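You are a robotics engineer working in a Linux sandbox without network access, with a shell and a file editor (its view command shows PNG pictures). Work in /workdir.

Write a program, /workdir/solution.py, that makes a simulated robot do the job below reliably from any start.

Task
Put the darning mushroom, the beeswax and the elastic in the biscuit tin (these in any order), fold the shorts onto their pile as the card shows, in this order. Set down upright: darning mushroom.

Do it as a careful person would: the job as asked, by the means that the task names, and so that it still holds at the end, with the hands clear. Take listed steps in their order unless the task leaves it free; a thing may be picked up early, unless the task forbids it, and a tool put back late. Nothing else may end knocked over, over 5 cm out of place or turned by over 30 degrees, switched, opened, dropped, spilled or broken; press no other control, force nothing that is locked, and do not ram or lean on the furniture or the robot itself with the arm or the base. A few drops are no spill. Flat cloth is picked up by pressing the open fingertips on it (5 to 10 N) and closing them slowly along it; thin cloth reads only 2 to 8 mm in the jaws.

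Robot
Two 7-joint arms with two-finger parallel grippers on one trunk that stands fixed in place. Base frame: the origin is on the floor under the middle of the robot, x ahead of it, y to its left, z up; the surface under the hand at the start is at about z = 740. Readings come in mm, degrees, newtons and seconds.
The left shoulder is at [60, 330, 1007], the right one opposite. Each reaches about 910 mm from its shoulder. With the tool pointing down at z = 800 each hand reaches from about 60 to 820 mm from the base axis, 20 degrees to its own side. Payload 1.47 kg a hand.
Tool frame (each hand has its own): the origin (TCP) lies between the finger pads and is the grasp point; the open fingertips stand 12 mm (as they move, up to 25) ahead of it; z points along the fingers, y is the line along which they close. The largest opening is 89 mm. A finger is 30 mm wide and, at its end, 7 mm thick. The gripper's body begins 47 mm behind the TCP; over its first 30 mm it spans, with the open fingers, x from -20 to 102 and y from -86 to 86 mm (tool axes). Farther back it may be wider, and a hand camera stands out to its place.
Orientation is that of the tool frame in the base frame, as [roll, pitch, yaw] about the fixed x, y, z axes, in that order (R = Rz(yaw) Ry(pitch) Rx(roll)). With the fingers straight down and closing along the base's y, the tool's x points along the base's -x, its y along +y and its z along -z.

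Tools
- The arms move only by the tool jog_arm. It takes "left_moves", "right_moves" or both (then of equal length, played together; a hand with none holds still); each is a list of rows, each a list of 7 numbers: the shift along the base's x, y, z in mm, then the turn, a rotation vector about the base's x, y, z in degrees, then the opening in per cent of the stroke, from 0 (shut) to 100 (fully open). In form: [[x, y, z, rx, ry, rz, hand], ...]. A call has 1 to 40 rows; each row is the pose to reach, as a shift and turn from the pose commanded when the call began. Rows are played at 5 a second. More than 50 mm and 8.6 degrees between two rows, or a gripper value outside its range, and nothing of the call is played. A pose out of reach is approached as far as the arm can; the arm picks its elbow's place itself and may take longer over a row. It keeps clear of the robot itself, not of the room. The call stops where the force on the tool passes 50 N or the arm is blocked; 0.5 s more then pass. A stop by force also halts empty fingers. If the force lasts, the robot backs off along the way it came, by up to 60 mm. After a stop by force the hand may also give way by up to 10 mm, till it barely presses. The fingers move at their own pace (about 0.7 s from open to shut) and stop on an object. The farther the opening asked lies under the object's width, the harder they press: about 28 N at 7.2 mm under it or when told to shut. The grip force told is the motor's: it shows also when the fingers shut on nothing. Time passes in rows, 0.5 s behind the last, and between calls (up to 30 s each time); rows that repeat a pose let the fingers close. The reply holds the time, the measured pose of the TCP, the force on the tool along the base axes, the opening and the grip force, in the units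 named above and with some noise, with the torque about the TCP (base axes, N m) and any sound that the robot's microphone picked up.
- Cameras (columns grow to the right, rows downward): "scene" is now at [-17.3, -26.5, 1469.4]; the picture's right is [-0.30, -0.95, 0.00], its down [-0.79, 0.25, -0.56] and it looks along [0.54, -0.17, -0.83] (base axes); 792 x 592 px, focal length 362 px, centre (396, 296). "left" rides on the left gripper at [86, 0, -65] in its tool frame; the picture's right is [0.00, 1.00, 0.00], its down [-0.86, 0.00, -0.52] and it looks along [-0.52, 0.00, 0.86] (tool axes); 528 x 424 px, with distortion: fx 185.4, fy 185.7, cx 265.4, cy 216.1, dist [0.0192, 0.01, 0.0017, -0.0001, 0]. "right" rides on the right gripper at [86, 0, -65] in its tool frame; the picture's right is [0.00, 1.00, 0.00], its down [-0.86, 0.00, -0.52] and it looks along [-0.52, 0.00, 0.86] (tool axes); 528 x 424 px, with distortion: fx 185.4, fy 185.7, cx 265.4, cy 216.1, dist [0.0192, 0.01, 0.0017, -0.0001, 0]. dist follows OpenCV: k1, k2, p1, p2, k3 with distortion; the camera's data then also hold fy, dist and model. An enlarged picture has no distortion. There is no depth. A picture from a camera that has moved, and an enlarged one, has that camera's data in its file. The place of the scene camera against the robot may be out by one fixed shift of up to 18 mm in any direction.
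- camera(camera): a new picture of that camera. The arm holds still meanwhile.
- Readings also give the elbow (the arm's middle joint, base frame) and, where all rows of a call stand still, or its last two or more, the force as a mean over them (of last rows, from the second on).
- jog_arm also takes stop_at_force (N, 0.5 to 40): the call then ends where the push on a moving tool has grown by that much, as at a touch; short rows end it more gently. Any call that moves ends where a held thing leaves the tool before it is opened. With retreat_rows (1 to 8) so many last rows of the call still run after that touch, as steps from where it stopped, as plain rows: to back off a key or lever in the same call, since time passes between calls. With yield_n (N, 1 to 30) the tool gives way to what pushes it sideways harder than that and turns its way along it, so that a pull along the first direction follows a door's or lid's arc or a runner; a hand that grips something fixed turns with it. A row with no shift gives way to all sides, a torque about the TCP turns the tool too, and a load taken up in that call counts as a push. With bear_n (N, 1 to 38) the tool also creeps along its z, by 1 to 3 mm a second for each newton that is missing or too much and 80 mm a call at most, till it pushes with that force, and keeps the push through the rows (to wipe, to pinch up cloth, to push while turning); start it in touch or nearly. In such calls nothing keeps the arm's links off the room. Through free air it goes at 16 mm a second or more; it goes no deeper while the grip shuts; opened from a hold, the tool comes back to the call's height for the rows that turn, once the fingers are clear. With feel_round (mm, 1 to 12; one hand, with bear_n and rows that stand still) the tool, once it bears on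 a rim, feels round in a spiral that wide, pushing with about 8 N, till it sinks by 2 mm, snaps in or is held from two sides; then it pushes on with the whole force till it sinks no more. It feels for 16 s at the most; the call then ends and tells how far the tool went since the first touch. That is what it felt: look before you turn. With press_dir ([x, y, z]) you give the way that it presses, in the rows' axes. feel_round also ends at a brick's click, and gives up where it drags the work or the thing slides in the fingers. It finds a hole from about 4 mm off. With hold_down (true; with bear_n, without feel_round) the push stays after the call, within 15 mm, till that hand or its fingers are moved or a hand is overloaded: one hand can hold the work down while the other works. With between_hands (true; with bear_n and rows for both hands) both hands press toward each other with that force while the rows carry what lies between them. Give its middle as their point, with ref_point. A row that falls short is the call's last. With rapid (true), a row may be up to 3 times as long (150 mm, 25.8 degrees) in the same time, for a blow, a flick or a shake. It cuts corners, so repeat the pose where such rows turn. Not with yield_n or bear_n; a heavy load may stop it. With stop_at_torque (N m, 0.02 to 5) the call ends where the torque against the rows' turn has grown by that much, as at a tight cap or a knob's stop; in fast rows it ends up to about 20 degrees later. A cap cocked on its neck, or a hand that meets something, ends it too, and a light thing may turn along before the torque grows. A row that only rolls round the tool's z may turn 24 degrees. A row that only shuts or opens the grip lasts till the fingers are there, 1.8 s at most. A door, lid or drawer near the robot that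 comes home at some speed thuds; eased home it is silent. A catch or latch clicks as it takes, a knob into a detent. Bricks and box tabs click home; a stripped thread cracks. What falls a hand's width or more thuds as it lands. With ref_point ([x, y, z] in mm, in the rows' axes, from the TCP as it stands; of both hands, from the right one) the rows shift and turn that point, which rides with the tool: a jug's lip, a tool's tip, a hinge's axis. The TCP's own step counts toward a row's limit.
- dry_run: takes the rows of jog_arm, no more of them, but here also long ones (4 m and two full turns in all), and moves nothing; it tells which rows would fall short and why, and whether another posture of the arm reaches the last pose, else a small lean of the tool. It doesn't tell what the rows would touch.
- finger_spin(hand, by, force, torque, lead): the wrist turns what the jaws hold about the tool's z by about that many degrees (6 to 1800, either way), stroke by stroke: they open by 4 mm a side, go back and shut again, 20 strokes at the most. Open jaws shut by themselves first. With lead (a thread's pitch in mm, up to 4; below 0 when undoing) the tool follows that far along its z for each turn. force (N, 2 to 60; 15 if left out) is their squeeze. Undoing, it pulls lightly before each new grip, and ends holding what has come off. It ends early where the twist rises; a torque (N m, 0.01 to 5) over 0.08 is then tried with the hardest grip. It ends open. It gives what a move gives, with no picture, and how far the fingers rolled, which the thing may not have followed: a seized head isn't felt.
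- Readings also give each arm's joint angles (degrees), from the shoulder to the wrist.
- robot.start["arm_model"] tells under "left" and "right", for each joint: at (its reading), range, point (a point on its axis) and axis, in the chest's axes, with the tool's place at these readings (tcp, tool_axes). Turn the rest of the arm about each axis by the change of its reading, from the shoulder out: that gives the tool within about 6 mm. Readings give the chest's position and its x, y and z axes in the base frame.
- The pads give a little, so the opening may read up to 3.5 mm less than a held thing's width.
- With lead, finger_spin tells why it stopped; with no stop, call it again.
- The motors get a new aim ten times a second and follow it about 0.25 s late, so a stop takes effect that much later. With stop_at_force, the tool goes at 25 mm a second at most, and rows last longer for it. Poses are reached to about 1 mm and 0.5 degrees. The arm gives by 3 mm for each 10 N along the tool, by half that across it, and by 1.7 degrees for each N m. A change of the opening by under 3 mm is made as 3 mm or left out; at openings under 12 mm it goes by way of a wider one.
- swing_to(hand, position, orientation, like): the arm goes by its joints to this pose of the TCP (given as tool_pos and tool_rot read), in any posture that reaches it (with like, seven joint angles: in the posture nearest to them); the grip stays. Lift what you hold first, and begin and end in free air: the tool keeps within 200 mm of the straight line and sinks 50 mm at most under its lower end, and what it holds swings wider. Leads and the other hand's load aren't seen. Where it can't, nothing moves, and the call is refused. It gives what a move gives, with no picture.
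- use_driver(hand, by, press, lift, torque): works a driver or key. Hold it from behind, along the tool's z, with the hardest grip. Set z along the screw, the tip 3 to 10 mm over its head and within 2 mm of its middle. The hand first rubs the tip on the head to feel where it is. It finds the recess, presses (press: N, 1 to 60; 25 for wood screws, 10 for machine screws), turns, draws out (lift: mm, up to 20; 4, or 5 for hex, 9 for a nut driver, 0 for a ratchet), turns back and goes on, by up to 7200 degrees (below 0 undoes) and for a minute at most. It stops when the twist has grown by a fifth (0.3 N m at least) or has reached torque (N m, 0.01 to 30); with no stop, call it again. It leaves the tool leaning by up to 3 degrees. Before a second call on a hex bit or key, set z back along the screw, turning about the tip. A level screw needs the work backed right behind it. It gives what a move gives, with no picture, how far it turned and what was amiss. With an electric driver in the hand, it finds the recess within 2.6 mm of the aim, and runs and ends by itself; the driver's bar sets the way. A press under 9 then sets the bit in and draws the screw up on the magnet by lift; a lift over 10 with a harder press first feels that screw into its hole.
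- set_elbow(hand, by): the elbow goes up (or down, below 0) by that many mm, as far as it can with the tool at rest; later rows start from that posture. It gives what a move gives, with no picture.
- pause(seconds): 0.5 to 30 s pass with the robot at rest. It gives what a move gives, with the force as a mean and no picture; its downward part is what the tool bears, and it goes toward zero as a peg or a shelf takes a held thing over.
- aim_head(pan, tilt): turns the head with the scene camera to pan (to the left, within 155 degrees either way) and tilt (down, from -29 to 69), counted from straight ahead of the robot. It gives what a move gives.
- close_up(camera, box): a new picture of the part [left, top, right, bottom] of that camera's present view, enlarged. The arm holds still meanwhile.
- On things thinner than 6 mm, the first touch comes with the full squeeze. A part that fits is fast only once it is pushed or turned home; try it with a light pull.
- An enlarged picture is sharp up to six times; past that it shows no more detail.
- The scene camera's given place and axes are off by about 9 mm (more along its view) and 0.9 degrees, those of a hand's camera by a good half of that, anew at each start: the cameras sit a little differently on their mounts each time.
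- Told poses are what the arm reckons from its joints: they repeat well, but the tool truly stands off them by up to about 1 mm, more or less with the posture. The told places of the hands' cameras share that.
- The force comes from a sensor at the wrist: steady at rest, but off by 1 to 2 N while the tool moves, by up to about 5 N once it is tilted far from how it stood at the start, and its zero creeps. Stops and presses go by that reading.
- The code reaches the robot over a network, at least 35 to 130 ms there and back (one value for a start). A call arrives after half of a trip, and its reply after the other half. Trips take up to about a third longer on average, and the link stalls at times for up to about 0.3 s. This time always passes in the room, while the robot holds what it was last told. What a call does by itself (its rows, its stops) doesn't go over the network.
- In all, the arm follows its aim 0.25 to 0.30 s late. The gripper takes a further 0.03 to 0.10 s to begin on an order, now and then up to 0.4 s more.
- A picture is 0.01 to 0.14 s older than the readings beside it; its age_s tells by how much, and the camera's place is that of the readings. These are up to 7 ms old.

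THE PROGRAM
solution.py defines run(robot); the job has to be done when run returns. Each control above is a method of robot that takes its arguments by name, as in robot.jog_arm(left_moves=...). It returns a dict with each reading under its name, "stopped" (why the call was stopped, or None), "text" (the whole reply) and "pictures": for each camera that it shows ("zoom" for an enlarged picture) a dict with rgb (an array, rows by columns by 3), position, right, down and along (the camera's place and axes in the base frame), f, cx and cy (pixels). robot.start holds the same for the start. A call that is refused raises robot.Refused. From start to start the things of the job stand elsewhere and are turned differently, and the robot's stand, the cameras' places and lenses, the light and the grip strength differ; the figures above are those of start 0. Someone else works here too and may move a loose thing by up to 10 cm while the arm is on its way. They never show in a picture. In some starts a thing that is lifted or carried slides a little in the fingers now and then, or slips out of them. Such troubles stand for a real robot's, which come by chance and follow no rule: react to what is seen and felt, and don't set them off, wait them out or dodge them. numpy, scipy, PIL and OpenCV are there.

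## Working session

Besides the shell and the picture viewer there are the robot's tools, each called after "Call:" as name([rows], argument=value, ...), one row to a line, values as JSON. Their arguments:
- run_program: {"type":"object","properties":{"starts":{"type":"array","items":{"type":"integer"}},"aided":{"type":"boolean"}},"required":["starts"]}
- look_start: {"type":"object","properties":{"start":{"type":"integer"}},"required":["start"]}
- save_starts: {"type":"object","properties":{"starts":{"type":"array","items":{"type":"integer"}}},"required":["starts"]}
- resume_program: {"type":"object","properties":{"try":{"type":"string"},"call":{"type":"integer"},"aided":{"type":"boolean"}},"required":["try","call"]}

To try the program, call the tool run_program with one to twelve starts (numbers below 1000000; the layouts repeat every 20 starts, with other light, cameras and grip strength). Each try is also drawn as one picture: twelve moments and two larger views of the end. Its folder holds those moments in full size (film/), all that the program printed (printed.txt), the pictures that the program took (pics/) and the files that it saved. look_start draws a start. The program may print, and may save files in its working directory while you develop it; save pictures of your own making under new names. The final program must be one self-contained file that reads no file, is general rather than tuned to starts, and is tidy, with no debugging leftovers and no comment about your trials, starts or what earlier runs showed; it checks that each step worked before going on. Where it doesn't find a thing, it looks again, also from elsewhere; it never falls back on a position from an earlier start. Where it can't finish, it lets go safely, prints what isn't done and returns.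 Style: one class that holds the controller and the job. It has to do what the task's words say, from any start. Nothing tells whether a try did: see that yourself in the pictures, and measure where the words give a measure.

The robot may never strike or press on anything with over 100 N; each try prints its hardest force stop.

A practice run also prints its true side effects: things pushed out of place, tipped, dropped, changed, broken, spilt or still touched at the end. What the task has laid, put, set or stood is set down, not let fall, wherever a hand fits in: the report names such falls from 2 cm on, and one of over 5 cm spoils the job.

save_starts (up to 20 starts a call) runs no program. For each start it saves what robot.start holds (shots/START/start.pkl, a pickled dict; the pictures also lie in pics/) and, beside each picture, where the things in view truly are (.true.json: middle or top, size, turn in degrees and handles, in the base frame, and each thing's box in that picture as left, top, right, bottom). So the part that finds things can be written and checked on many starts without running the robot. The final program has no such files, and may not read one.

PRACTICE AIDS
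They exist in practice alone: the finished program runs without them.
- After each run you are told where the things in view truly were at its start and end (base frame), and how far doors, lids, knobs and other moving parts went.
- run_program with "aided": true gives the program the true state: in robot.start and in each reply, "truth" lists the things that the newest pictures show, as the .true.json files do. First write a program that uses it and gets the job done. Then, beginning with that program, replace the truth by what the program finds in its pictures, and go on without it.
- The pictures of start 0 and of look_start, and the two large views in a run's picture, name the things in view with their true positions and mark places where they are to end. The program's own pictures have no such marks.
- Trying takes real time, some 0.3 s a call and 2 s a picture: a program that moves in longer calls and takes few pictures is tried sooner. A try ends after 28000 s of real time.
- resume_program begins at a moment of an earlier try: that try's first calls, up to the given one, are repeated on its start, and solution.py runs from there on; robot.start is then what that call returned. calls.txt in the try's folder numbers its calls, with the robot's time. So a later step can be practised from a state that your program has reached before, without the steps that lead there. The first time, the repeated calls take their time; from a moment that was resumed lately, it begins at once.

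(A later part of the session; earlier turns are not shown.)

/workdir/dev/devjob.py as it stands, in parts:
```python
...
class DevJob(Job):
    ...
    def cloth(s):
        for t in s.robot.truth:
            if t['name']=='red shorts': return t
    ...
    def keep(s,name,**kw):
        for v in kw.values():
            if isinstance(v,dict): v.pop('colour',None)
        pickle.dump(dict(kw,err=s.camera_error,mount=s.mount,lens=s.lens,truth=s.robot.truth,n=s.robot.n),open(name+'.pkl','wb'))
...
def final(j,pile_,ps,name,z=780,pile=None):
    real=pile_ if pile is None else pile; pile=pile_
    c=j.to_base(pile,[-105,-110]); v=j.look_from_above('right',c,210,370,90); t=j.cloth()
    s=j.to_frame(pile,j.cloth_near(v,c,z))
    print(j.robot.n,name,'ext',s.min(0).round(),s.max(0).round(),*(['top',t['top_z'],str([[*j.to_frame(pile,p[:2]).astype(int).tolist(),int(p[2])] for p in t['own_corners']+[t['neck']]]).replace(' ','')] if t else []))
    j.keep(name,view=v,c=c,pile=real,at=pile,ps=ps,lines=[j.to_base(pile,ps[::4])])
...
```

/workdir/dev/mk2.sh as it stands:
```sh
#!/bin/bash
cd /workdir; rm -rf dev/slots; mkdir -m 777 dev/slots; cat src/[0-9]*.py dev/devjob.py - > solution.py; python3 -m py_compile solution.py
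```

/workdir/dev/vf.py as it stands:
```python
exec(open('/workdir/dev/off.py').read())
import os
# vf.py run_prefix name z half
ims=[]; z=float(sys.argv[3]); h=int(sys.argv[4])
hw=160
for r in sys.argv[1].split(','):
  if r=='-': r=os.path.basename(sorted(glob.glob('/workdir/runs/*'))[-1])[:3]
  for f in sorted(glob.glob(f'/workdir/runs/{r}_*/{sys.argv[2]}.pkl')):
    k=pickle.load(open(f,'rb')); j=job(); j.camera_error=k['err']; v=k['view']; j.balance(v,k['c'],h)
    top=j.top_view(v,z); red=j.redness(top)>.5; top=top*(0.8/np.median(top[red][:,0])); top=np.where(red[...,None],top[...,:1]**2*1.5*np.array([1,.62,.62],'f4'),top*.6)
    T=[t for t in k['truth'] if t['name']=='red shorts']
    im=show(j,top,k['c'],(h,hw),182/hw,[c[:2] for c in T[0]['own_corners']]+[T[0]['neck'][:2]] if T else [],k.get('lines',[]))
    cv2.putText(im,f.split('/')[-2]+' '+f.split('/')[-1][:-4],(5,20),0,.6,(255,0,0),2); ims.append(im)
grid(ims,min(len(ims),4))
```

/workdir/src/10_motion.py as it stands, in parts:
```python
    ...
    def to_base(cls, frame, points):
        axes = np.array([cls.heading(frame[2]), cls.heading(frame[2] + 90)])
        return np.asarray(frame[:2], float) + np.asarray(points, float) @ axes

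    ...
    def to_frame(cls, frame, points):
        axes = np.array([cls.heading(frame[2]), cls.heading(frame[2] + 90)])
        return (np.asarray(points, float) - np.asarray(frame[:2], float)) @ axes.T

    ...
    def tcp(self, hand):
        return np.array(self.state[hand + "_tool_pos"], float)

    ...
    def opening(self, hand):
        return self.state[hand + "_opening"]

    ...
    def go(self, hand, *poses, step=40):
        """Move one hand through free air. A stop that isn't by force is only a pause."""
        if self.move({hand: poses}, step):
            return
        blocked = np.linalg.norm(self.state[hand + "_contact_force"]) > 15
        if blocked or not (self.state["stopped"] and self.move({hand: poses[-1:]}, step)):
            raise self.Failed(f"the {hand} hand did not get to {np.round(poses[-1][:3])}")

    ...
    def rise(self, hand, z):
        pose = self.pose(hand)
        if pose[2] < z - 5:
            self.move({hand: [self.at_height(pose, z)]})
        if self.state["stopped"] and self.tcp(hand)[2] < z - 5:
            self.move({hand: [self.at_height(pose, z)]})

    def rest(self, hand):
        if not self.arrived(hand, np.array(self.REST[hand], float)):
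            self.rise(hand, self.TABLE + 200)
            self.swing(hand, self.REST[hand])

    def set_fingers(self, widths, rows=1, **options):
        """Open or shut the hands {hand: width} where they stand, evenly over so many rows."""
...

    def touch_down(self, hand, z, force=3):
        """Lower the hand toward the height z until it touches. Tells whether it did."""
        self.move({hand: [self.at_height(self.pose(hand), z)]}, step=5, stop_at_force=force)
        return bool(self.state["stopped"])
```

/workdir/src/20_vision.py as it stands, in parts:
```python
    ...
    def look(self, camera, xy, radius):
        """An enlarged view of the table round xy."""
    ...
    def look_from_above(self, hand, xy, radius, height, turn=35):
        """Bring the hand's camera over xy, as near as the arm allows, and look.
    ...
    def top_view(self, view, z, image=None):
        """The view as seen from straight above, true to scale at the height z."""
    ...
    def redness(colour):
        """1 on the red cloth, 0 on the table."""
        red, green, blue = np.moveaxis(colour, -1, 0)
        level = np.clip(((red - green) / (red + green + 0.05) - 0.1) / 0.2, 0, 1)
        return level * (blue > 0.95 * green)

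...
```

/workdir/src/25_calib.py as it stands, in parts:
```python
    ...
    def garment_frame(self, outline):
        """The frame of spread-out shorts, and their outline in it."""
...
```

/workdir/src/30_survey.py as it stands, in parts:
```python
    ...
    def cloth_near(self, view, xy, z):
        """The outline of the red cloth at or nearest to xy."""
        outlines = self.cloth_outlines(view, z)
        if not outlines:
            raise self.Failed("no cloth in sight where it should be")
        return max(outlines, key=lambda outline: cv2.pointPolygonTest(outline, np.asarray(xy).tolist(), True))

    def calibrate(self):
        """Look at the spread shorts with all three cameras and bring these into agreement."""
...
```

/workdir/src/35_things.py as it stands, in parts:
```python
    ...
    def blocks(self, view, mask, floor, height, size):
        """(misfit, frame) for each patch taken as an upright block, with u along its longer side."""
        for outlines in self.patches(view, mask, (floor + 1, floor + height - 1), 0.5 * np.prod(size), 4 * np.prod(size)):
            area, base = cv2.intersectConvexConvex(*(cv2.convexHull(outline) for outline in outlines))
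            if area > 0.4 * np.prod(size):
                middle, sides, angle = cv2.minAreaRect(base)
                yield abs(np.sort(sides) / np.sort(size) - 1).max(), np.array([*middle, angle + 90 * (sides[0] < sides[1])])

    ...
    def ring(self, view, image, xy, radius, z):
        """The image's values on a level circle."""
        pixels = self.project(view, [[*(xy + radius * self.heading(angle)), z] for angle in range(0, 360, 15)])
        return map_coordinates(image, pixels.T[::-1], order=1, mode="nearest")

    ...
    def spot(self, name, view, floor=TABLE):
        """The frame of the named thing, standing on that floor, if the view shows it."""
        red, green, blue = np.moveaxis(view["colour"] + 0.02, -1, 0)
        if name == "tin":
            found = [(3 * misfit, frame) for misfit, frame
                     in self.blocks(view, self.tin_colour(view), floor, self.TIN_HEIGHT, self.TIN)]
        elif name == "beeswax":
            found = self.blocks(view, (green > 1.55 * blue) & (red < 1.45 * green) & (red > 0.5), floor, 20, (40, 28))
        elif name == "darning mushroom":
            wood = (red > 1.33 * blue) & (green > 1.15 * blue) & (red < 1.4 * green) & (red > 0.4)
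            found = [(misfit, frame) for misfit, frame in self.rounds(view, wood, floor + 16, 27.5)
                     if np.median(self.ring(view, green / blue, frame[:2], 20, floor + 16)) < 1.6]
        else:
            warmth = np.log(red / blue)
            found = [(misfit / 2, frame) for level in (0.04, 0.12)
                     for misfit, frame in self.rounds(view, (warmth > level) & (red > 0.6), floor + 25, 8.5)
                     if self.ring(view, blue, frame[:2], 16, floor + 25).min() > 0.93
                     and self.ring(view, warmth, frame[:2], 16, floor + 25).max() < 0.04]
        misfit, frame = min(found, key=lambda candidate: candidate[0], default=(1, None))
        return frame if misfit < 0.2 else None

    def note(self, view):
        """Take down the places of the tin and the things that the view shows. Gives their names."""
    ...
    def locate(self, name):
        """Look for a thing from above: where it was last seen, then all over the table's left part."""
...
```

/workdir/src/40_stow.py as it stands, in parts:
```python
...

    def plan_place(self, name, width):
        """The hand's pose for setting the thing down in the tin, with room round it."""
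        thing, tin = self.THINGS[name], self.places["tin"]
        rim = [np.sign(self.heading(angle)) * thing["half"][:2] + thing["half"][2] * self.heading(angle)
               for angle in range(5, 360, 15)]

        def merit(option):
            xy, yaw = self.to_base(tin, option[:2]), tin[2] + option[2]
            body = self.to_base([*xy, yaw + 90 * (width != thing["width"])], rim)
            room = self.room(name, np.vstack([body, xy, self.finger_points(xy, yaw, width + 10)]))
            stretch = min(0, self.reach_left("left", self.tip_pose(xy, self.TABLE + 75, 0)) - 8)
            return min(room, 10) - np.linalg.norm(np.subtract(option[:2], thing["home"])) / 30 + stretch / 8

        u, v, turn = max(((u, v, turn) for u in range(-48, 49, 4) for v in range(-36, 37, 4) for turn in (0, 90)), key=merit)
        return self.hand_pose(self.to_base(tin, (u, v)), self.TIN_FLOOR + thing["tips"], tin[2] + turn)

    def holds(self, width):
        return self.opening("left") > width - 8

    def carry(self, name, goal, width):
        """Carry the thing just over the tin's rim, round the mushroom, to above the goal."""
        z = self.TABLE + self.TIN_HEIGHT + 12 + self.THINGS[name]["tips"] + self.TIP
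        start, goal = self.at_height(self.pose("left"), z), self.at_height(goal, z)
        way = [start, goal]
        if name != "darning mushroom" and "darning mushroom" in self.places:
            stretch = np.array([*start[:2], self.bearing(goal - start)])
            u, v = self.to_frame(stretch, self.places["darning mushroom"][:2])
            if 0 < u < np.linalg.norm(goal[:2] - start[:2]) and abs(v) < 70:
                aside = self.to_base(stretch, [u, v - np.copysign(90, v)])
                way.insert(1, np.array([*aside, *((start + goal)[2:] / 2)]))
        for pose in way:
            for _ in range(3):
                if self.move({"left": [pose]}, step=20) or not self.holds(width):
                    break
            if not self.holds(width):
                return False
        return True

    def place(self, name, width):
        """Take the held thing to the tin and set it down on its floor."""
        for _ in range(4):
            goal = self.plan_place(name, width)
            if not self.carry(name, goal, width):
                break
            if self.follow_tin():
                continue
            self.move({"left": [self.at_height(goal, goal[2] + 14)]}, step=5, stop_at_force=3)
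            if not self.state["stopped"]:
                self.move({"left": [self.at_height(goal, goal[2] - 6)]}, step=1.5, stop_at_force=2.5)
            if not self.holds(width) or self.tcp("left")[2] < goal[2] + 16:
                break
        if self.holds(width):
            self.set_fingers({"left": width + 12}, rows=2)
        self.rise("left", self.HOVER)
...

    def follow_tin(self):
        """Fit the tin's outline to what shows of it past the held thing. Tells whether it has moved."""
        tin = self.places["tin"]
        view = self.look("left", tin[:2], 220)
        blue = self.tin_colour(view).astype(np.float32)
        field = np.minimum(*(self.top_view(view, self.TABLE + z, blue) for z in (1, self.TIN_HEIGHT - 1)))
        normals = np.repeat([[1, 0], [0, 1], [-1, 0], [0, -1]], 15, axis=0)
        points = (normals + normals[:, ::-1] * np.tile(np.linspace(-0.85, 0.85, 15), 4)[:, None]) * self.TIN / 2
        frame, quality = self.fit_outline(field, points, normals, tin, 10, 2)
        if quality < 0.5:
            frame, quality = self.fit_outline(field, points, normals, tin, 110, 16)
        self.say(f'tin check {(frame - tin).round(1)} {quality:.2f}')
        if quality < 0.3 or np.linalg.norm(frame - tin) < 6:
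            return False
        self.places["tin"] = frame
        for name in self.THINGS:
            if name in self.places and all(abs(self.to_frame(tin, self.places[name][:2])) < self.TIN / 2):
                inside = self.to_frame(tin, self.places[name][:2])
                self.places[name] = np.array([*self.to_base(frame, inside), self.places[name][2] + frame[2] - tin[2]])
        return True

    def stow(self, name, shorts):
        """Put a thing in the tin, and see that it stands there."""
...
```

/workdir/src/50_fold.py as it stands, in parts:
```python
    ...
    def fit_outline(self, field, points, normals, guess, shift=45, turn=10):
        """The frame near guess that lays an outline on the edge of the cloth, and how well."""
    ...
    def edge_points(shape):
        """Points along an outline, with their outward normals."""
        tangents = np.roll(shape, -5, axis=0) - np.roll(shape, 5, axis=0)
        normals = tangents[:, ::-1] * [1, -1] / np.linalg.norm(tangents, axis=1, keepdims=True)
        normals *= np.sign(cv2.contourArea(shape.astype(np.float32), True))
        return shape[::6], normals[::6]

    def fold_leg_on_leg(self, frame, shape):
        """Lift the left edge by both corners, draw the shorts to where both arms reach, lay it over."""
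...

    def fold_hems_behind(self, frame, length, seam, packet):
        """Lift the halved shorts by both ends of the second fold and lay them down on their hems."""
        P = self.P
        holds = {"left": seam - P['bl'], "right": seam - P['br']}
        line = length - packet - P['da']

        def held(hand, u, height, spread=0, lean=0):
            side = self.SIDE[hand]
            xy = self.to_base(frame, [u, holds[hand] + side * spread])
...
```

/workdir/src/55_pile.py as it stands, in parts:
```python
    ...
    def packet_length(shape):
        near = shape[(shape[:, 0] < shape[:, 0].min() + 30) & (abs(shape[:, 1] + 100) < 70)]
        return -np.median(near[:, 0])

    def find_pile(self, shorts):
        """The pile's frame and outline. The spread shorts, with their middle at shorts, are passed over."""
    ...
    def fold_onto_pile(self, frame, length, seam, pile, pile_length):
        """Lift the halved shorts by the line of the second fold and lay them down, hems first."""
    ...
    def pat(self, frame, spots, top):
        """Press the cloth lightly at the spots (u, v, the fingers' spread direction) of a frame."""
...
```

View /workdir/view/o.png

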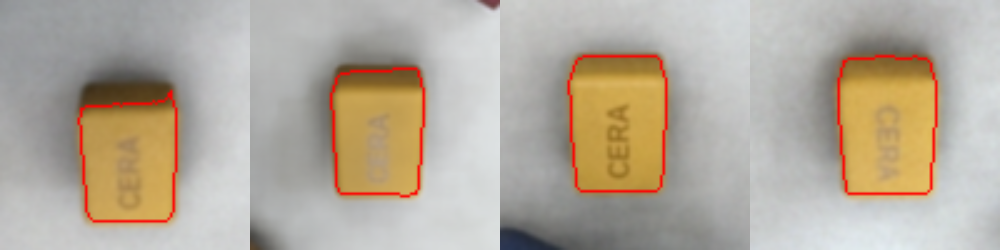

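```bash
cd /workdir && grep -h "pinched" runs/02[0-3]_*/log.txt | cut -c1-24 | tr '\n' ';'; python3 - <<'EOF'
s=open('/workdir/src/35_things.py').read()
s=s.replace('''            found = self.blocks(view, (green > 1.55 * blue) & (red < 1.45 * green) & (red > 0.5), floor, 20, (40, 28))
''','''            yellow = (green > 1.55 * blue) & (red < 1.5 * green) & (red > 0.2)
            found = [(misfit, frame) for misfit, frame in self.blocks(view, yellow, floor, 20, (40, 28))
                     if np.median(self.ring(view, red, frame[:2], 10, floor + 20)) > 0.7]
''')
s=s.replace("(red < 1.4 * green) & (red > 0.4)","(red < 1.4 * green) & (red > 0.25)")
s=s.replace('''                     if np.median(self.ring(view, green / blue, frame[:2], 20, floor + 16)) < 1.6]
''','''                     if np.median(self.ring(view, green / blue, frame[:2], 20, floor + 16)) < 1.6
                     and np.median(self.ring(view, red, frame[:2], 20, floor + 16)) > 0.55]
''')
open('/workdir/src/35_things.py','w').write(s)
s=open('/workdir/src/40_stow.py').read()
a=s.index('        for pose in way:\n'); b=s.index('    def follow_tin')
s=s[:a]+'''        for pose in way:
            if self.holds(width):
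                self.go("left", pose, step=20)

    def place(self, name, width):
        """Take the held thing to the tin and set it down on its floor. It may slip out on the way."""
        for room in (10, 14, 18):
            goal = self.plan_place(name, width, room)
            self.carry(name, goal, width)
            if self.holds(width) and self.follow_tin():
                goal = self.plan_place(name, width, room)
                self.carry(name, goal, width)
            if self.holds(width) and not self.touch_down("left", goal[2] + 14):
                self.touch_down("left", goal[2] - 8, force=2.5, step=1.5)
            self.say(f'touch {self.tcp("left")[2] - goal[2]:.1f} {self.opening("left")}')
            if not self.holds(width) or self.tcp("left")[2] < goal[2] + 15:
                break
        if self.holds(width):
            self.set_fingers({"left": width + 12}, rows=2)
        self.rise("left", self.HOVER)
        self.grip["left"] = 100

'''+s[b:]
s=s.replace("def plan_place(self, name, width):","def plan_place(self, name, width, wanted):").replace("min(room, 10) - np","min(room, wanted) - np")
s=s.replace("np.linalg.norm(frame - tin) < 6:","np.linalg.norm(frame - tin) < 15:").replace("tin, 10, 2)","tin, 5, 2)").replace("if quality < 0.5:","if quality < 0.6:")
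s=s.replace("        self.say(f'tin check {(frame - tin).round(1)} {quality:.2f}')\n","        self.say(f'tin {np.linalg.norm(frame - tin):.0f} {quality:.2f}')\n")
open('/workdir/src/40_stow.py','w').write(s)
s=open('/workdir/src/10_motion.py').read()
s=s.replace("def touch_down(self, hand, z, force=3):","def touch_down(self, hand, z, force=3, step=5):").replace("z)]}, step=5, stop_at_force=force)","z)]}, step, stop_at_force=force)")
open('/workdir/src/10_motion.py','w').write(s)
s=open('/workdir/src/50_fold.py').read()
a=s.index('    def fold_hems_behind')
open('/workdir/dev/old_50.py','w').write(s)
s=s[:a]+'''    def measure_halved(self, frame, shape):
        """The frame of the halved shorts, their length, and where across the frame their fold lies."""
        length = shape[abs(shape[:, 1]) < 40, 0].max()
        middle = self.to_base(frame, [length / 2, -110])
        view = self.look_from_above("right", middle, 250, 400, 110)
        points, normals = self.edge_points(shape)
        lower = points[:, 1] < -40
        field = self.redness(self.top_view(view, self.TABLE + 6))
        frame, quality = self.fit_outline(field, points[lower], normals[lower], frame, 20, 4)
        u, v = self.to_frame(frame, self.cloth_near(view, middle, self.TABLE + 12)).T
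        seam = np.median(v[(abs(u - 0.68 * length) < 0.2 * length) & (v > -70)])
        length = np.median(u[(u > u.max() - 25) & (abs(v + 65) < 35)])
        self.say(f'fold1 len {length:.0f} q {quality:.2f} seam {seam:.0f} ext {u.min():.0f} {v.min():.0f} {u.max():.0f} {v.max():.0f}')
        self.keep('f1', view=view, frame=frame, shape=shape, length=length, c=middle, seam=seam)
        return frame, length, seam

'''
open('/workdir/src/50_fold.py','w').write(s)
EOF
cat > dev/r_all.py <<'EOF'
def main(j):
    s0=j.say
    def say(tag):
        if tag.startswith(('tin','touch','picked')):
            print(j.robot.n,tag,file=j.robot.log)
            w=tag.split()
            if 'None' in tag or (w[0]=='tin' and float(w[1])>12) or (w[0]=='touch' and abs(float(w[1]))>3): print(j.robot.n,tag)
        elif tag.startswith(('hang','pinch2')): print(j.robot.n,tag,j.opening('right'),end='; ')
        elif tag.startswith('fold1'):
            t=j.cloth(); print(j.robot.n,tag,t and t['top_z'])
        else: s0(tag)
    j.say=say
    m=j.calibrate()
    shorts=j.cloth_near(j.look('scene',m,340),m,744)
    j.note(j.look('scene',m+[-30,400],380))
    j.locate('tin')
    for name in j.THINGS: j.stow(name,shorts)
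    j.rest('left')
    pile,ps=j.find_pile(m); pl=j.packet_length(ps); j.rest('right')
    frame,shape=j.garment_frame(j.cloth_near(j.look('scene',m,340),m,744))
    j.keep('f0',frame=frame,shape=shape,pile=pile,ps=ps,m=m,places=j.places)
    frame,length=j.fold_leg_on_leg(frame,shape)
    frame,length,seam=j.measure_halved(frame,shape)
    j.fold_onto_pile(frame,length,seam,pile,pl)
    final(j,pile,ps,'f2')
    j.pat(pile,[(-183,-175,0),(-188,-105,0),(-175,-40,0),(-130,-175,90),(-75,-155,90),(-30,-120,90),(-55,-30,90),(-125,-30,90)],768)
    final(j,pile,ps,'f3')
    j.rest('right')
EOF
dev/mk2.sh < dev/r_all.py
```

```text
27 pinched 7.1 6.7 {'nam;27 pinched 6.8 6.0 {'nam;27 pinched 2.3 3.5 {'nam;27 pinched 3.6 6.8 {'nam;27 pinched 7.1 6.7 {'nam;27 pinched 2.3 6.5 {'nam;27 pinched 2.0 3.5 {'nam;27 pinched 6.0 6.4 {'nam;27 pinched 8.0 4.4 {'nam;27 pinched 6.8 6.8 {'nam;27 pinched 6.7 3.5 {'nam;
```

Call:
run_program(starts=[300,301,302,303,306,308,309,310,312,314,317,318], aided=true)

```text
start 300: the program ran to its end; ended at 245 s after 138 calls; force stops 0; side effects: none; picture: runs/036_start300/film.png
truly, at the start (base frame, mm): darning mushroom middle [369.0, 120.0, 768.0], turned 37.0 degrees; biscuit tin top [595.0, 55.0, 744.0], turned -90.0 degrees; beeswax middle [430.0, -31.0, 750.0], turned 159.0 degrees; elastic middle [362.0, 13.0, 753.0], turned 163.0 degrees; red shorts middle [559.0, -330.0, 743.0], its own corners (two of the hem, then the upper outer ends) [[378.0, -90.0, 748.0], [378.0, -570.0, 748.0], [742.0, -478.0, 748.0], [741.0, -186.0, 752.0]], the middle of its top edge [742.0, -330.0, 742.0], 100% lying open; biscuit tin middle [595.0, 55.0, 757.0], turned -90.0 degrees
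truly, at the end (base frame, mm): darning mushroom middle [575.0, 79.0, 772.0], turned 1.0 degrees; biscuit tin top [595.0, 55.0, 744.0], turned -90.0 degrees; beeswax middle [563.0, 20.0, 754.0], turned -90.0 degrees; elastic middle [635.0, 40.0, 756.0], turned 138.0 degrees; red shorts middle [610.0, -709.0, 781.0], its own corners (two of the hem, then the upper outer ends) [[652.0, -801.0, 772.0], [667.0, -831.0, 775.0], [724.0, -758.0, 774.0], [706.0, -764.0, 788.0]], the middle of its top edge [730.0, -620.0, 786.0], 32% lying open; folded red shorts middle [607.0, -729.0, 763.0], turned -99.0 degrees; folded red shorts middle [593.0, -729.0, 747.0], turned -101.0 degrees
96 fold1 len 360 q 0.81 seam -11 ext 1 -251 363 -4 770.0
101 pinch2 7.6; 103 hang 6.8; 109 f2 ext [-211. -221.] [8. 8.] top 808.0 [[-48,-179,772],[-27,-203,779],[12,-126,773],[-3,-132,793],[-1,9,789]]
137 f3 ext [-210. -221.] [10.  9.] top 799.0 [[-49,-179,772],[-30,-206,775],[14,-125,774],[-1,-134,788],[0,11,786]]

start 301: the program ran to its end; ended at 266 s after 145 calls; force stops 0; side effects: none; picture: runs/036_start301/film.png
truly, at the start (base frame, mm): darning mushroom middle [408.0, 166.0, 768.0], turned 1.0 degrees; biscuit tin top [529.0, 319.0, 744.0], turned 142.0 degrees; beeswax middle [580.0, 140.0, 750.0], turned 11.0 degrees; elastic middle [369.0, 298.0, 753.0], turned -14.0 degrees; red shorts middle [559.0, -130.0, 743.0], its own corners (two of the hem, then the upper outer ends) [[378.0, 110.0, 748.0], [378.0, -370.0, 748.0], [742.0, -278.0, 748.0], [741.0, 14.0, 752.0]], the middle of its top edge [742.0, -130.0, 742.0], 100% lying open
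truly, at the end (base frame, mm): darning mushroom middle [565.0, 323.0, 772.0], turned 6.0 degrees; biscuit tin top [530.0, 321.0, 744.0], turned 142.0 degrees; beeswax middle [527.0, 379.0, 754.0], turned 142.0 degrees; elastic middle [499.0, 300.0, 756.0], turned -27.0 degrees; red shorts middle [597.0, -528.0, 781.0], its own corners (two of the hem, then the upper outer ends) [[636.0, -620.0, 772.0], [661.0, -629.0, 780.0], [705.0, -584.0, 771.0], [703.0, -567.0, 800.0]], the middle of its top edge [719.0, -439.0, 779.0], 31% lying open; biscuit tin middle [530.0, 321.0, 757.0], turned 142.0 degrees; folded red shorts middle [602.0, -535.0, 763.0], turned -85.0 degrees; folded red shorts middle [589.0, -548.0, 747.0], turned -88.0 degrees
28 tin 19 0.47
58 picked darning mushroom None
103 fold1 len 353 q 0.83 seam -14 ext 3 -244 359 -11 769.0
108 pinch2 8.4; 110 hang 7.9; 116 f2 ext [-210. -215.] [21. -2.] top 810.0 [[-77,-199,772],[-52,-208,781],[-5,-171,771],[-5,-151,802],[21,-29,783]]
144 f3 ext [-211. -215.] [21. -1.] top 803.0 [[-78,-200,772],[-54,-211,780],[-5,-171,771],[-6,-154,800],[22,-28,779]]

start 302: the program ran to its end; ended at 197 s after 107 calls; force stops 0; side effects: school shorts is still touched; picture: runs/036_start302/film.png
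truly, at the start (base frame, mm): darning mushroom middle [488.0, 239.0, 768.0], turned 158.0 degrees; biscuit tin top [695.0, 105.0, 744.0], turned -90.0 degrees; beeswax middle [434.0, -74.0, 750.0], turned -160.0 degrees; elastic middle [474.0, 158.0, 753.0], turned 10.0 degrees; red shorts middle [659.0, -280.0, 743.0], its own corners (two of the hem, then the upper outer ends) [[478.0, -40.0, 748.0], [478.0, -520.0, 748.0], [842.0, -428.0, 748.0], [841.0, -136.0, 752.0]], the middle of its top edge [842.0, -280.0, 742.0], 100% lying open; biscuit tin middle [695.0, 105.0, 757.0], turned -90.0 degrees
truly, at the end (base frame, mm): darning mushroom middle [680.0, 126.0, 772.0], turned -98.0 degrees; biscuit tin top [695.0, 105.0, 744.0], turned -90.0 degrees; beeswax middle [666.0, 71.0, 754.0], turned -90.0 degrees; elastic middle [735.0, 101.0, 756.0], turned 143.0 degrees; red shorts middle [830.0, -723.0, 865.0], its own corners (two of the hem, then the upper outer ends) [[773.0, -732.0, 818.0], [777.0, -550.0, 741.0], [874.0, -653.0, 741.0], [828.0, -825.0, 820.0]], the middle of its top edge [906.0, -768.0, 807.0], 25% lying open; folded red shorts middle [727.0, -715.0, 763.0], turned -104.0 degrees; folded red shorts middle [715.0, -708.0, 747.0], turned -107.0 degrees
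!! 50 left hand out of reach, approached as far as the arm can: row 2 (row 2: the arm is stretched; short by 12.0 mm and 0.0 degrees)
56 picked darning mushroom None
69 touch -5.5 17.0
100 fold1 len 365 q 0.87 seam -4 ext 1 -245 369 -2 769.0
105 pinch2 10.7; !! 107 right hand out of reach, approached as far as the arm can: row 23 (row 23: the arm is stretched; short by 8.0 mm and 1.0 degrees)
FAILED the right hand did not get to [ 838. -812. 1005.] 107

start 303: the program ran to its end; ended at 262 s after 148 calls; force stops 0; side effects: none; picture: runs/036_start303/film.png
truly, at the start (base frame, mm): darning mushroom middle [308.0, 150.0, 768.0], turned 117.0 degrees; biscuit tin top [476.0, 252.0, 744.0], turned -118.0 degrees; beeswax middle [521.0, 90.0, 750.0], turned -172.0 degrees; elastic middle [309.0, 258.0, 753.0], turned 146.0 degrees; red shorts middle [509.0, -180.0, 743.0], its own corners (two of the hem, then the upper outer ends) [[328.0, 60.0, 748.0], [328.0, -420.0, 748.0], [692.0, -328.0, 748.0], [691.0, -36.0, 752.0]], the middle of its top edge [692.0, -180.0, 742.0], 100% lying open; biscuit tin middle [476.0, 252.0, 757.0], turned -118.0 degrees; card middle [845.0, -212.0, 873.0], turned -88.0 degrees
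truly, at the end (base frame, mm): darning mushroom middle [465.0, 290.0, 772.0], turned -125.0 degrees; biscuit tin top [476.0, 252.0, 744.0], turned -118.0 degrees; beeswax middle [435.0, 240.0, 754.0], turned -119.0 degrees; elastic middle [507.0, 223.0, 756.0], turned -130.0 degrees; red shorts middle [518.0, -584.0, 781.0], its own corners (two of the hem, then the upper outer ends) [[547.0, -693.0, 772.0], [562.0, -710.0, 782.0], [624.0, -647.0, 774.0], [603.0, -651.0, 792.0]], the middle of its top edge [648.0, -513.0, 786.0], 32% lying open; folded red shorts middle [521.0, -597.0, 763.0], turned -98.0 degrees; folded red shorts middle [507.0, -598.0, 747.0], turned -100.0 degrees; biscuit tin middle [476.0, 252.0, 757.0], turned -118.0 degrees
44 picked elastic None
106 fold1 len 359 q 0.78 seam -14 ext -1 -248 364 -10 771.0
111 pinch2 8.6; 113 hang 7.4; 119 f2 ext [-215. -220.] [10.  0.] top 810.0 [[-65,-205,772],[-48,-218,783],[1,-151,774],[-18,-155,797],[9,-16,790]]
147 f3 ext [-216. -223.] [10.  1.] top 800.0 [[-67,-206,772],[-50,-221,782],[2,-151,774],[-17,-158,792],[9,-15,786]]

start 306: the program ran to its end; ended at 261 s after 148 calls; force stops 0; side effects: none; picture: runs/036_start306/film.png
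truly, at the start (base frame, mm): darning mushroom middle [517.0, 390.0, 768.0], turned -48.0 degrees; biscuit tin top [645.0, 255.0, 744.0], turned -90.0 degrees; beeswax middle [467.0, 310.0, 750.0], turned 94.0 degrees; elastic middle [464.0, 183.0, 753.0], turned -50.0 degrees; red shorts middle [609.0, -130.0, 743.0], its own corners (two of the hem, then the upper outer ends) [[428.0, 110.0, 748.0], [428.0, -370.0, 748.0], [792.0, -278.0, 748.0], [791.0, 14.0, 752.0]], the middle of its top edge [792.0, -130.0, 742.0], 100% lying open; biscuit tin middle [645.0, 255.0, 757.0], turned -90.0 degrees
truly, at the end (base frame, mm): darning mushroom middle [653.0, 233.0, 772.0], turned -36.0 degrees; biscuit tin top [645.0, 255.0, 744.0], turned -90.0 degrees; beeswax middle [678.0, 286.0, 754.0], turned 90.0 degrees; elastic middle [604.0, 267.0, 756.0], turned 76.0 degrees; red shorts middle [670.0, -530.0, 781.0], its own corners (two of the hem, then the upper outer ends) [[686.0, -629.0, 772.0], [697.0, -656.0, 776.0], [761.0, -613.0, 774.0], [749.0, -599.0, 794.0]], the middle of its top edge [810.0, -479.0, 783.0], 31% lying open; folded red shorts middle [662.0, -549.0, 763.0], turned -114.0 degrees; folded red shorts middle [655.0, -536.0, 747.0], turned -117.0 degrees
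44 picked elastic None
106 fold1 len 359 q 0.82 seam -11 ext 1 -248 364 -7 771.0
111 pinch2 7.5; 113 hang 6.9; 119 f2 ext [-210. -219.] [7. 7.] top 813.0 [[-51,-181,772],[-29,-200,777],[10,-136,774],[-6,-125,798],[1,5,785]]
147 f3 ext [-210. -219.] [7. 8.] top 801.0 [[-51,-181,772],[-30,-201,776],[10,-136,774],[-5,-128,794],[1,6,783]]

start 308: the program ran to its end; ended at 242 s after 139 calls; force stops 0; side effects: none; picture: runs/036_start308/film.png
truly, at the start (base frame, mm): darning mushroom middle [416.0, 80.0, 768.0], turned -116.0 degrees; biscuit tin top [595.0, 105.0, 744.0], turned -90.0 degrees; beeswax middle [556.0, 234.0, 750.0], turned 142.0 degrees; elastic middle [344.0, -22.0, 753.0], turned 81.0 degrees; red shorts middle [559.0, -280.0, 743.0], its own corners (two of the hem, then the upper outer ends) [[378.0, -40.0, 748.0], [378.0, -520.0, 748.0], [742.0, -428.0, 748.0], [741.0, -136.0, 752.0]], the middle of its top edge [742.0, -280.0, 742.0], 100% lying open; biscuit tin middle [595.0, 105.0, 757.0], turned -90.0 degrees
truly, at the end (base frame, mm): darning mushroom middle [622.0, 82.0, 772.0], turned -150.0 degrees; biscuit tin top [595.0, 105.0, 744.0], turned -90.0 degrees; beeswax middle [626.0, 139.0, 754.0], turned 90.0 degrees; elastic middle [557.0, 117.0, 756.0], turned 72.0 degrees; red shorts middle [466.0, -642.0, 780.0], its own corners (two of the hem, then the upper outer ends) [[529.0, -753.0, 771.0], [554.0, -752.0, 769.0], [576.0, -677.0, 774.0], [572.0, -682.0, 788.0]], the middle of its top edge [571.0, -541.0, 782.0], 32% lying open; folded red shorts middle [473.0, -659.0, 763.0], turned -85.0 degrees; folded red shorts middle [460.0, -672.0, 747.0], turned -88.0 degrees
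97 fold1 len 363 q 0.79 seam -8 ext 1 -245 367 -5 768.0
102 pinch2 6.9; 104 hang 6.9; 110 f2 ext [-216. -221.] [4. 4.] top 808.0 [[-58,-211,771],[-35,-216,770],[-7,-144,775],[-11,-148,793],[2,-10,788]]
138 f3 ext [-213. -224.] [3. 6.] top 797.0 [[-60,-214,771],[-35,-216,769],[-6,-144,774],[-10,-148,788],[3,-8,782]]

start 309: the program ran to its end; ended at 255 s after 138 calls; force stops 0; side effects: none; picture: runs/036_start309/film.png
truly, at the start (base frame, mm): darning mushroom middle [548.0, 212.0, 768.0], turned 148.0 degrees; biscuit tin top [695.0, 155.0, 744.0], turned -90.0 degrees; beeswax middle [496.0, 59.0, 750.0], turned -169.0 degrees; elastic middle [500.0, 123.0, 753.0], turned -38.0 degrees; red shorts middle [659.0, -230.0, 743.0], its own corners (two of the hem, then the upper outer ends) [[478.0, 10.0, 748.0], [478.0, -470.0, 748.0], [842.0, -378.0, 748.0], [841.0, -86.0, 752.0]], the middle of its top edge [842.0, -230.0, 742.0], 100% lying open; biscuit tin middle [695.0, 155.0, 757.0], turned -90.0 degrees
truly, at the end (base frame, mm): darning mushroom middle [721.0, 130.0, 772.0], turned -89.0 degrees; biscuit tin top [695.0, 155.0, 744.0], turned -90.0 degrees; beeswax middle [719.0, 187.0, 754.0], turned -180.0 degrees; elastic middle [655.0, 167.0, 756.0], turned 98.0 degrees; red shorts middle [674.0, -615.0, 783.0], its own corners (two of the hem, then the upper outer ends) [[724.0, -695.0, 772.0], [751.0, -688.0, 772.0], [783.0, -651.0, 775.0], [783.0, -642.0, 796.0]], the middle of its top edge [775.0, -507.0, 778.0], 29% lying open; folded red shorts middle [684.0, -640.0, 763.0], turned -86.0 degrees
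96 fold1 len 364 q 0.85 seam -10 ext -0 -239 369 -9 769.0
101 pinch2 7.2; 103 hang 6.8; 109 f2 ext [-215. -219.] [-1.  5.] top 818.0 [[-69,-165,772],[-44,-173,772],[-10,-135,777],[-8,-124,798],[-4,5,780]]
137 f3 ext [-213. -219.] [-3.  8.] top 805.0 [[-72,-174,772],[-44,-170,772],[-9,-136,775],[-8,-127,796],[-4,7,778]]

start 310: the program ran to its end; ended at 246 s after 137 calls; force stops 0; side effects: none; picture: runs/036_start310/film.png
truly, at the start (base frame, mm): darning mushroom middle [455.0, 72.0, 768.0], turned 166.0 degrees; biscuit tin top [645.0, 55.0, 744.0], turned -90.0 degrees; beeswax middle [415.0, 178.0, 750.0], turned -81.0 degrees; elastic middle [482.0, -42.0, 753.0], turned -82.0 degrees; red shorts middle [609.0, -330.0, 743.0], its own corners (two of the hem, then the upper outer ends) [[428.0, -90.0, 748.0], [428.0, -570.0, 748.0], [792.0, -478.0, 748.0], [791.0, -186.0, 752.0]], the middle of its top edge [792.0, -330.0, 742.0], 100% lying open; biscuit tin middle [645.0, 55.0, 757.0], turned -90.0 degrees
truly, at the end (base frame, mm): darning mushroom middle [659.0, 32.0, 772.0], turned 130.0 degrees; biscuit tin top [645.0, 55.0, 744.0], turned -90.0 degrees; beeswax middle [678.0, 87.0, 754.0], turned -89.0 degrees; elastic middle [605.0, 67.0, 756.0], turned -121.0 degrees; red shorts middle [653.0, -681.0, 782.0], its own corners (two of the hem, then the upper outer ends) [[698.0, -790.0, 772.0], [682.0, -577.0, 741.0], [775.0, -579.0, 743.0], [696.0, -737.0, 807.0]], the middle of its top edge [706.0, -611.0, 807.0], 33% lying open; folded red shorts middle [624.0, -723.0, 763.0], turned -88.0 degrees; folded red shorts middle [610.0, -737.0, 747.0], turned -91.0 degrees
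95 fold1 len 368 q 0.79 seam -6 ext 1 -247 372 -2 769.0
100 pinch2 11.2; 102 hang 4.0; 108 f2 ext [-214. -223.] [67. 25.] top 835.0 [[-35,-184,772],[-44,25,741],[46,17,743],[-34,-161,784],[-6,-56,815]]
136 f3 ext [-214. -223.] [67. 25.] top 819.0 [[-37,-188,772],[-44,25,741],[48,19,743],[-37,-135,807],[-21,-9,807]]

start 312: the program ran to its end; ended at 246 s after 139 calls; force stops 0; side effects: none; picture: runs/036_start312/film.png
truly, at the start (base frame, mm): darning mushroom middle [375.0, 107.0, 768.0], turned -42.0 degrees; biscuit tin top [545.0, 105.0, 744.0], turned -90.0 degrees; beeswax middle [301.0, -12.0, 750.0], turned -109.0 degrees; elastic middle [418.0, 204.0, 753.0], turned -129.0 degrees; red shorts middle [509.0, -280.0, 743.0], its own corners (two of the hem, then the upper outer ends) [[328.0, -40.0, 748.0], [328.0, -520.0, 748.0], [692.0, -428.0, 748.0], [691.0, -136.0, 752.0]], the middle of its top edge [692.0, -280.0, 742.0], 100% lying open; biscuit tin middle [545.0, 105.0, 757.0], turned -90.0 degrees
truly, at the end (base frame, mm): darning mushroom middle [571.0, 83.0, 772.0], turned -76.0 degrees; biscuit tin top [545.0, 105.0, 744.0], turned -90.0 degrees; beeswax middle [575.0, 140.0, 754.0], turned -89.0 degrees; elastic middle [508.0, 118.0, 756.0], turned -179.0 degrees; red shorts middle [505.0, -652.0, 781.0], its own corners (two of the hem, then the upper outer ends) [[553.0, -768.0, 771.0], [576.0, -773.0, 768.0], [609.0, -702.0, 775.0], [602.0, -694.0, 796.0]], the middle of its top edge [618.0, -556.0, 777.0], 31% lying open; folded red shorts middle [508.0, -667.0, 763.0], turned -92.0 degrees; folded red shorts middle [492.0, -675.0, 747.0], turned -94.0 degrees
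97 fold1 len 363 q 0.80 seam -9 ext 2 -247 368 -6 770.0
102 pinch2 10.4; 104 hang 9.4; 110 f2 ext [-211. -224.] [ 3. -1.] top 807.0 [[-56,-213,771],[-35,-220,768],[-6,-149,775],[-15,-138,799],[0,-6,783]]
138 f3 ext [-211. -225.] [1. 0.] top 798.0 [[-60,-216,771],[-37,-221,768],[-5,-149,775],[-12,-141,796],[1,-3,777]]

start 314: the program ran to its end; ended at 266 s after 138 calls; force stops 0; side effects: none; picture: runs/036_start314/film.png
truly, at the start (base frame, mm): darning mushroom middle [576.0, 313.0, 768.0], turned -131.0 degrees; biscuit tin top [645.0, 155.0, 744.0], turned -90.0 degrees; beeswax middle [502.0, 151.0, 750.0], turned -29.0 degrees; elastic middle [437.0, 67.0, 753.0], turned 105.0 degrees; red shorts middle [609.0, -230.0, 743.0], its own corners (two of the hem, then the upper outer ends) [[428.0, 10.0, 748.0], [428.0, -470.0, 748.0], [792.0, -378.0, 748.0], [791.0, -86.0, 752.0]], the middle of its top edge [792.0, -230.0, 742.0], 100% lying open; biscuit tin middle [645.0, 155.0, 757.0], turned -90.0 degrees
truly, at the end (base frame, mm): darning mushroom middle [666.0, 128.0, 772.0], turned -19.0 degrees; biscuit tin top [645.0, 155.0, 744.0], turned -90.0 degrees; beeswax middle [677.0, 188.0, 754.0], turned -90.0 degrees; elastic middle [606.0, 166.0, 756.0], turned -110.0 degrees; red shorts middle [543.0, -621.0, 780.0], its own corners (two of the hem, then the upper outer ends) [[587.0, -732.0, 772.0], [603.0, -741.0, 774.0], [656.0, -672.0, 774.0], [642.0, -673.0, 795.0]], the middle of its top edge [666.0, -537.0, 785.0], 32% lying open; folded red shorts middle [548.0, -638.0, 763.0], turned -92.0 degrees; folded red shorts middle [532.0, -646.0, 747.0], turned -95.0 degrees
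96 fold1 len 361 q 0.85 seam -10 ext 2 -243 367 -8 771.0
101 pinch2 9.2; 103 hang 7.5; 109 f2 ext [-215. -220.] [10.  1.] top 809.0 [[-62,-207,772],[-47,-214,774],[1,-146,774],[-11,-145,797],[8,-13,791]]
137 f3 ext [-215. -220.] [9. 4.] top 803.0 [[-64,-208,772],[-48,-217,774],[2,-146,774],[-10,-148,795],[9,-11,785]]

start 317: the program ran to its end; ended at 247 s after 139 calls; force stops 0; side effects: none; picture: runs/036_start317/film.png
truly, at the start (base frame, mm): darning mushroom middle [492.0, 324.0, 768.0], turned 0.0 degrees; biscuit tin top [545.0, 155.0, 744.0], turned -90.0 degrees; beeswax middle [368.0, 285.0, 750.0], turned 178.0 degrees; elastic middle [356.0, 171.0, 753.0], turned 140.0 degrees; red shorts middle [509.0, -230.0, 743.0], its own corners (two of the hem, then the upper outer ends) [[328.0, 10.0, 748.0], [328.0, -470.0, 748.0], [692.0, -378.0, 748.0], [691.0, -86.0, 752.0]], the middle of its top edge [692.0, -230.0, 742.0], 100% lying open; biscuit tin middle [545.0, 155.0, 757.0], turned -90.0 degrees; card middle [800.0, -105.0, 873.0], turned -89.0 degrees
truly, at the end (base frame, mm): darning mushroom middle [573.0, 128.0, 772.0], turned -68.0 degrees; biscuit tin top [545.0, 155.0, 744.0], turned -90.0 degrees; beeswax middle [580.0, 187.0, 754.0], turned 90.0 degrees; elastic middle [506.0, 167.0, 756.0], turned 99.0 degrees; red shorts middle [476.0, -637.0, 781.0], its own corners (two of the hem, then the upper outer ends) [[578.0, -719.0, 772.0], [587.0, -716.0, 778.0], [596.0, -622.0, 775.0], [591.0, -625.0, 786.0]], the middle of its top edge [530.0, -495.0, 780.0], 32% lying open; folded red shorts middle [491.0, -645.0, 763.0], turned -61.0 degrees; folded red shorts middle [471.0, -646.0, 747.0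], turned -63.0 degrees
96 fold1 len 360 q 0.83 seam -8 ext 1 -251 365 -3 769.0
101 pinch2 12.5; 103 hang 7.1; 109 f2 ext [-215. -232.] [ 4. -2.] top 810.0 [[-64,-221,772],[-55,-223,778],[-3,-148,776],[-8,-146,791],[3,-8,785]]
138 f3 ext [-214. -233.] [3. 1.] top 799.0 [[-65,-223,772],[-56,-225,778],[-1,-148,775],[-7,-148,786],[4,-5,780]]

start 318: the program ran to its end; ended at 263 s after 137 calls; force stops 0; side effects: none; picture: runs/036_start318/film.png
truly, at the start (base frame, mm): darning mushroom middle [530.0, 160.0, 768.0], turned 20.0 degrees; biscuit tin top [695.0, 105.0, 744.0], turned -90.0 degrees; beeswax middle [531.0, 12.0, 750.0], turned 127.0 degrees; elastic middle [450.0, 3.0, 753.0], turned -93.0 degrees; red shorts middle [659.0, -280.0, 743.0], its own corners (two of the hem, then the upper outer ends) [[478.0, -40.0, 748.0], [478.0, -520.0, 748.0], [842.0, -428.0, 748.0], [841.0, -136.0, 752.0]], the middle of its top edge [842.0, -280.0, 742.0], 100% lying open; biscuit tin middle [695.0, 105.0, 757.0], turned -90.0 degrees
truly, at the end (base frame, mm): darning mushroom middle [709.0, 82.0, 772.0], turned -29.0 degrees; biscuit tin top [695.0, 105.0, 744.0], turned -90.0 degrees; beeswax middle [727.0, 138.0, 754.0], turned 90.0 degrees; elastic middle [656.0, 115.0, 756.0], turned -133.0 degrees; red shorts middle [574.0, -661.0, 781.0], its own corners (two of the hem, then the upper outer ends) [[645.0, -760.0, 772.0], [659.0, -756.0, 775.0], [696.0, -686.0, 774.0], [680.0, -695.0, 799.0]], the middle of its top edge [677.0, -559.0, 788.0], 32% lying open; folded red shorts middle [581.0, -676.0, 763.0], turned -80.0 degrees; folded red shorts middle [570.0, -686.0, 747.0], turned -82.0 degrees
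95 fold1 len 365 q 0.85 seam -9 ext -1 -241 370 -8 772.0
100 pinch2 11.2; 102 hang 7.3; 108 f2 ext [-217. -223.] [11.  1.] top 811.0 [[-58,-209,772],[-44,-207,775],[4,-147,774],[-13,-148,803],[9,-22,792]]
136 f3 ext [-214. -223.] [11.  2.] top 799.0 [[-59,-210,772],[-44,-209,775],[5,-147,774],[-12,-153,799],[10,-19,788]]
```

```bash
cd /workdir; python3 dev/vf.py 036 f3 785 160
```

```text
(no output)
```

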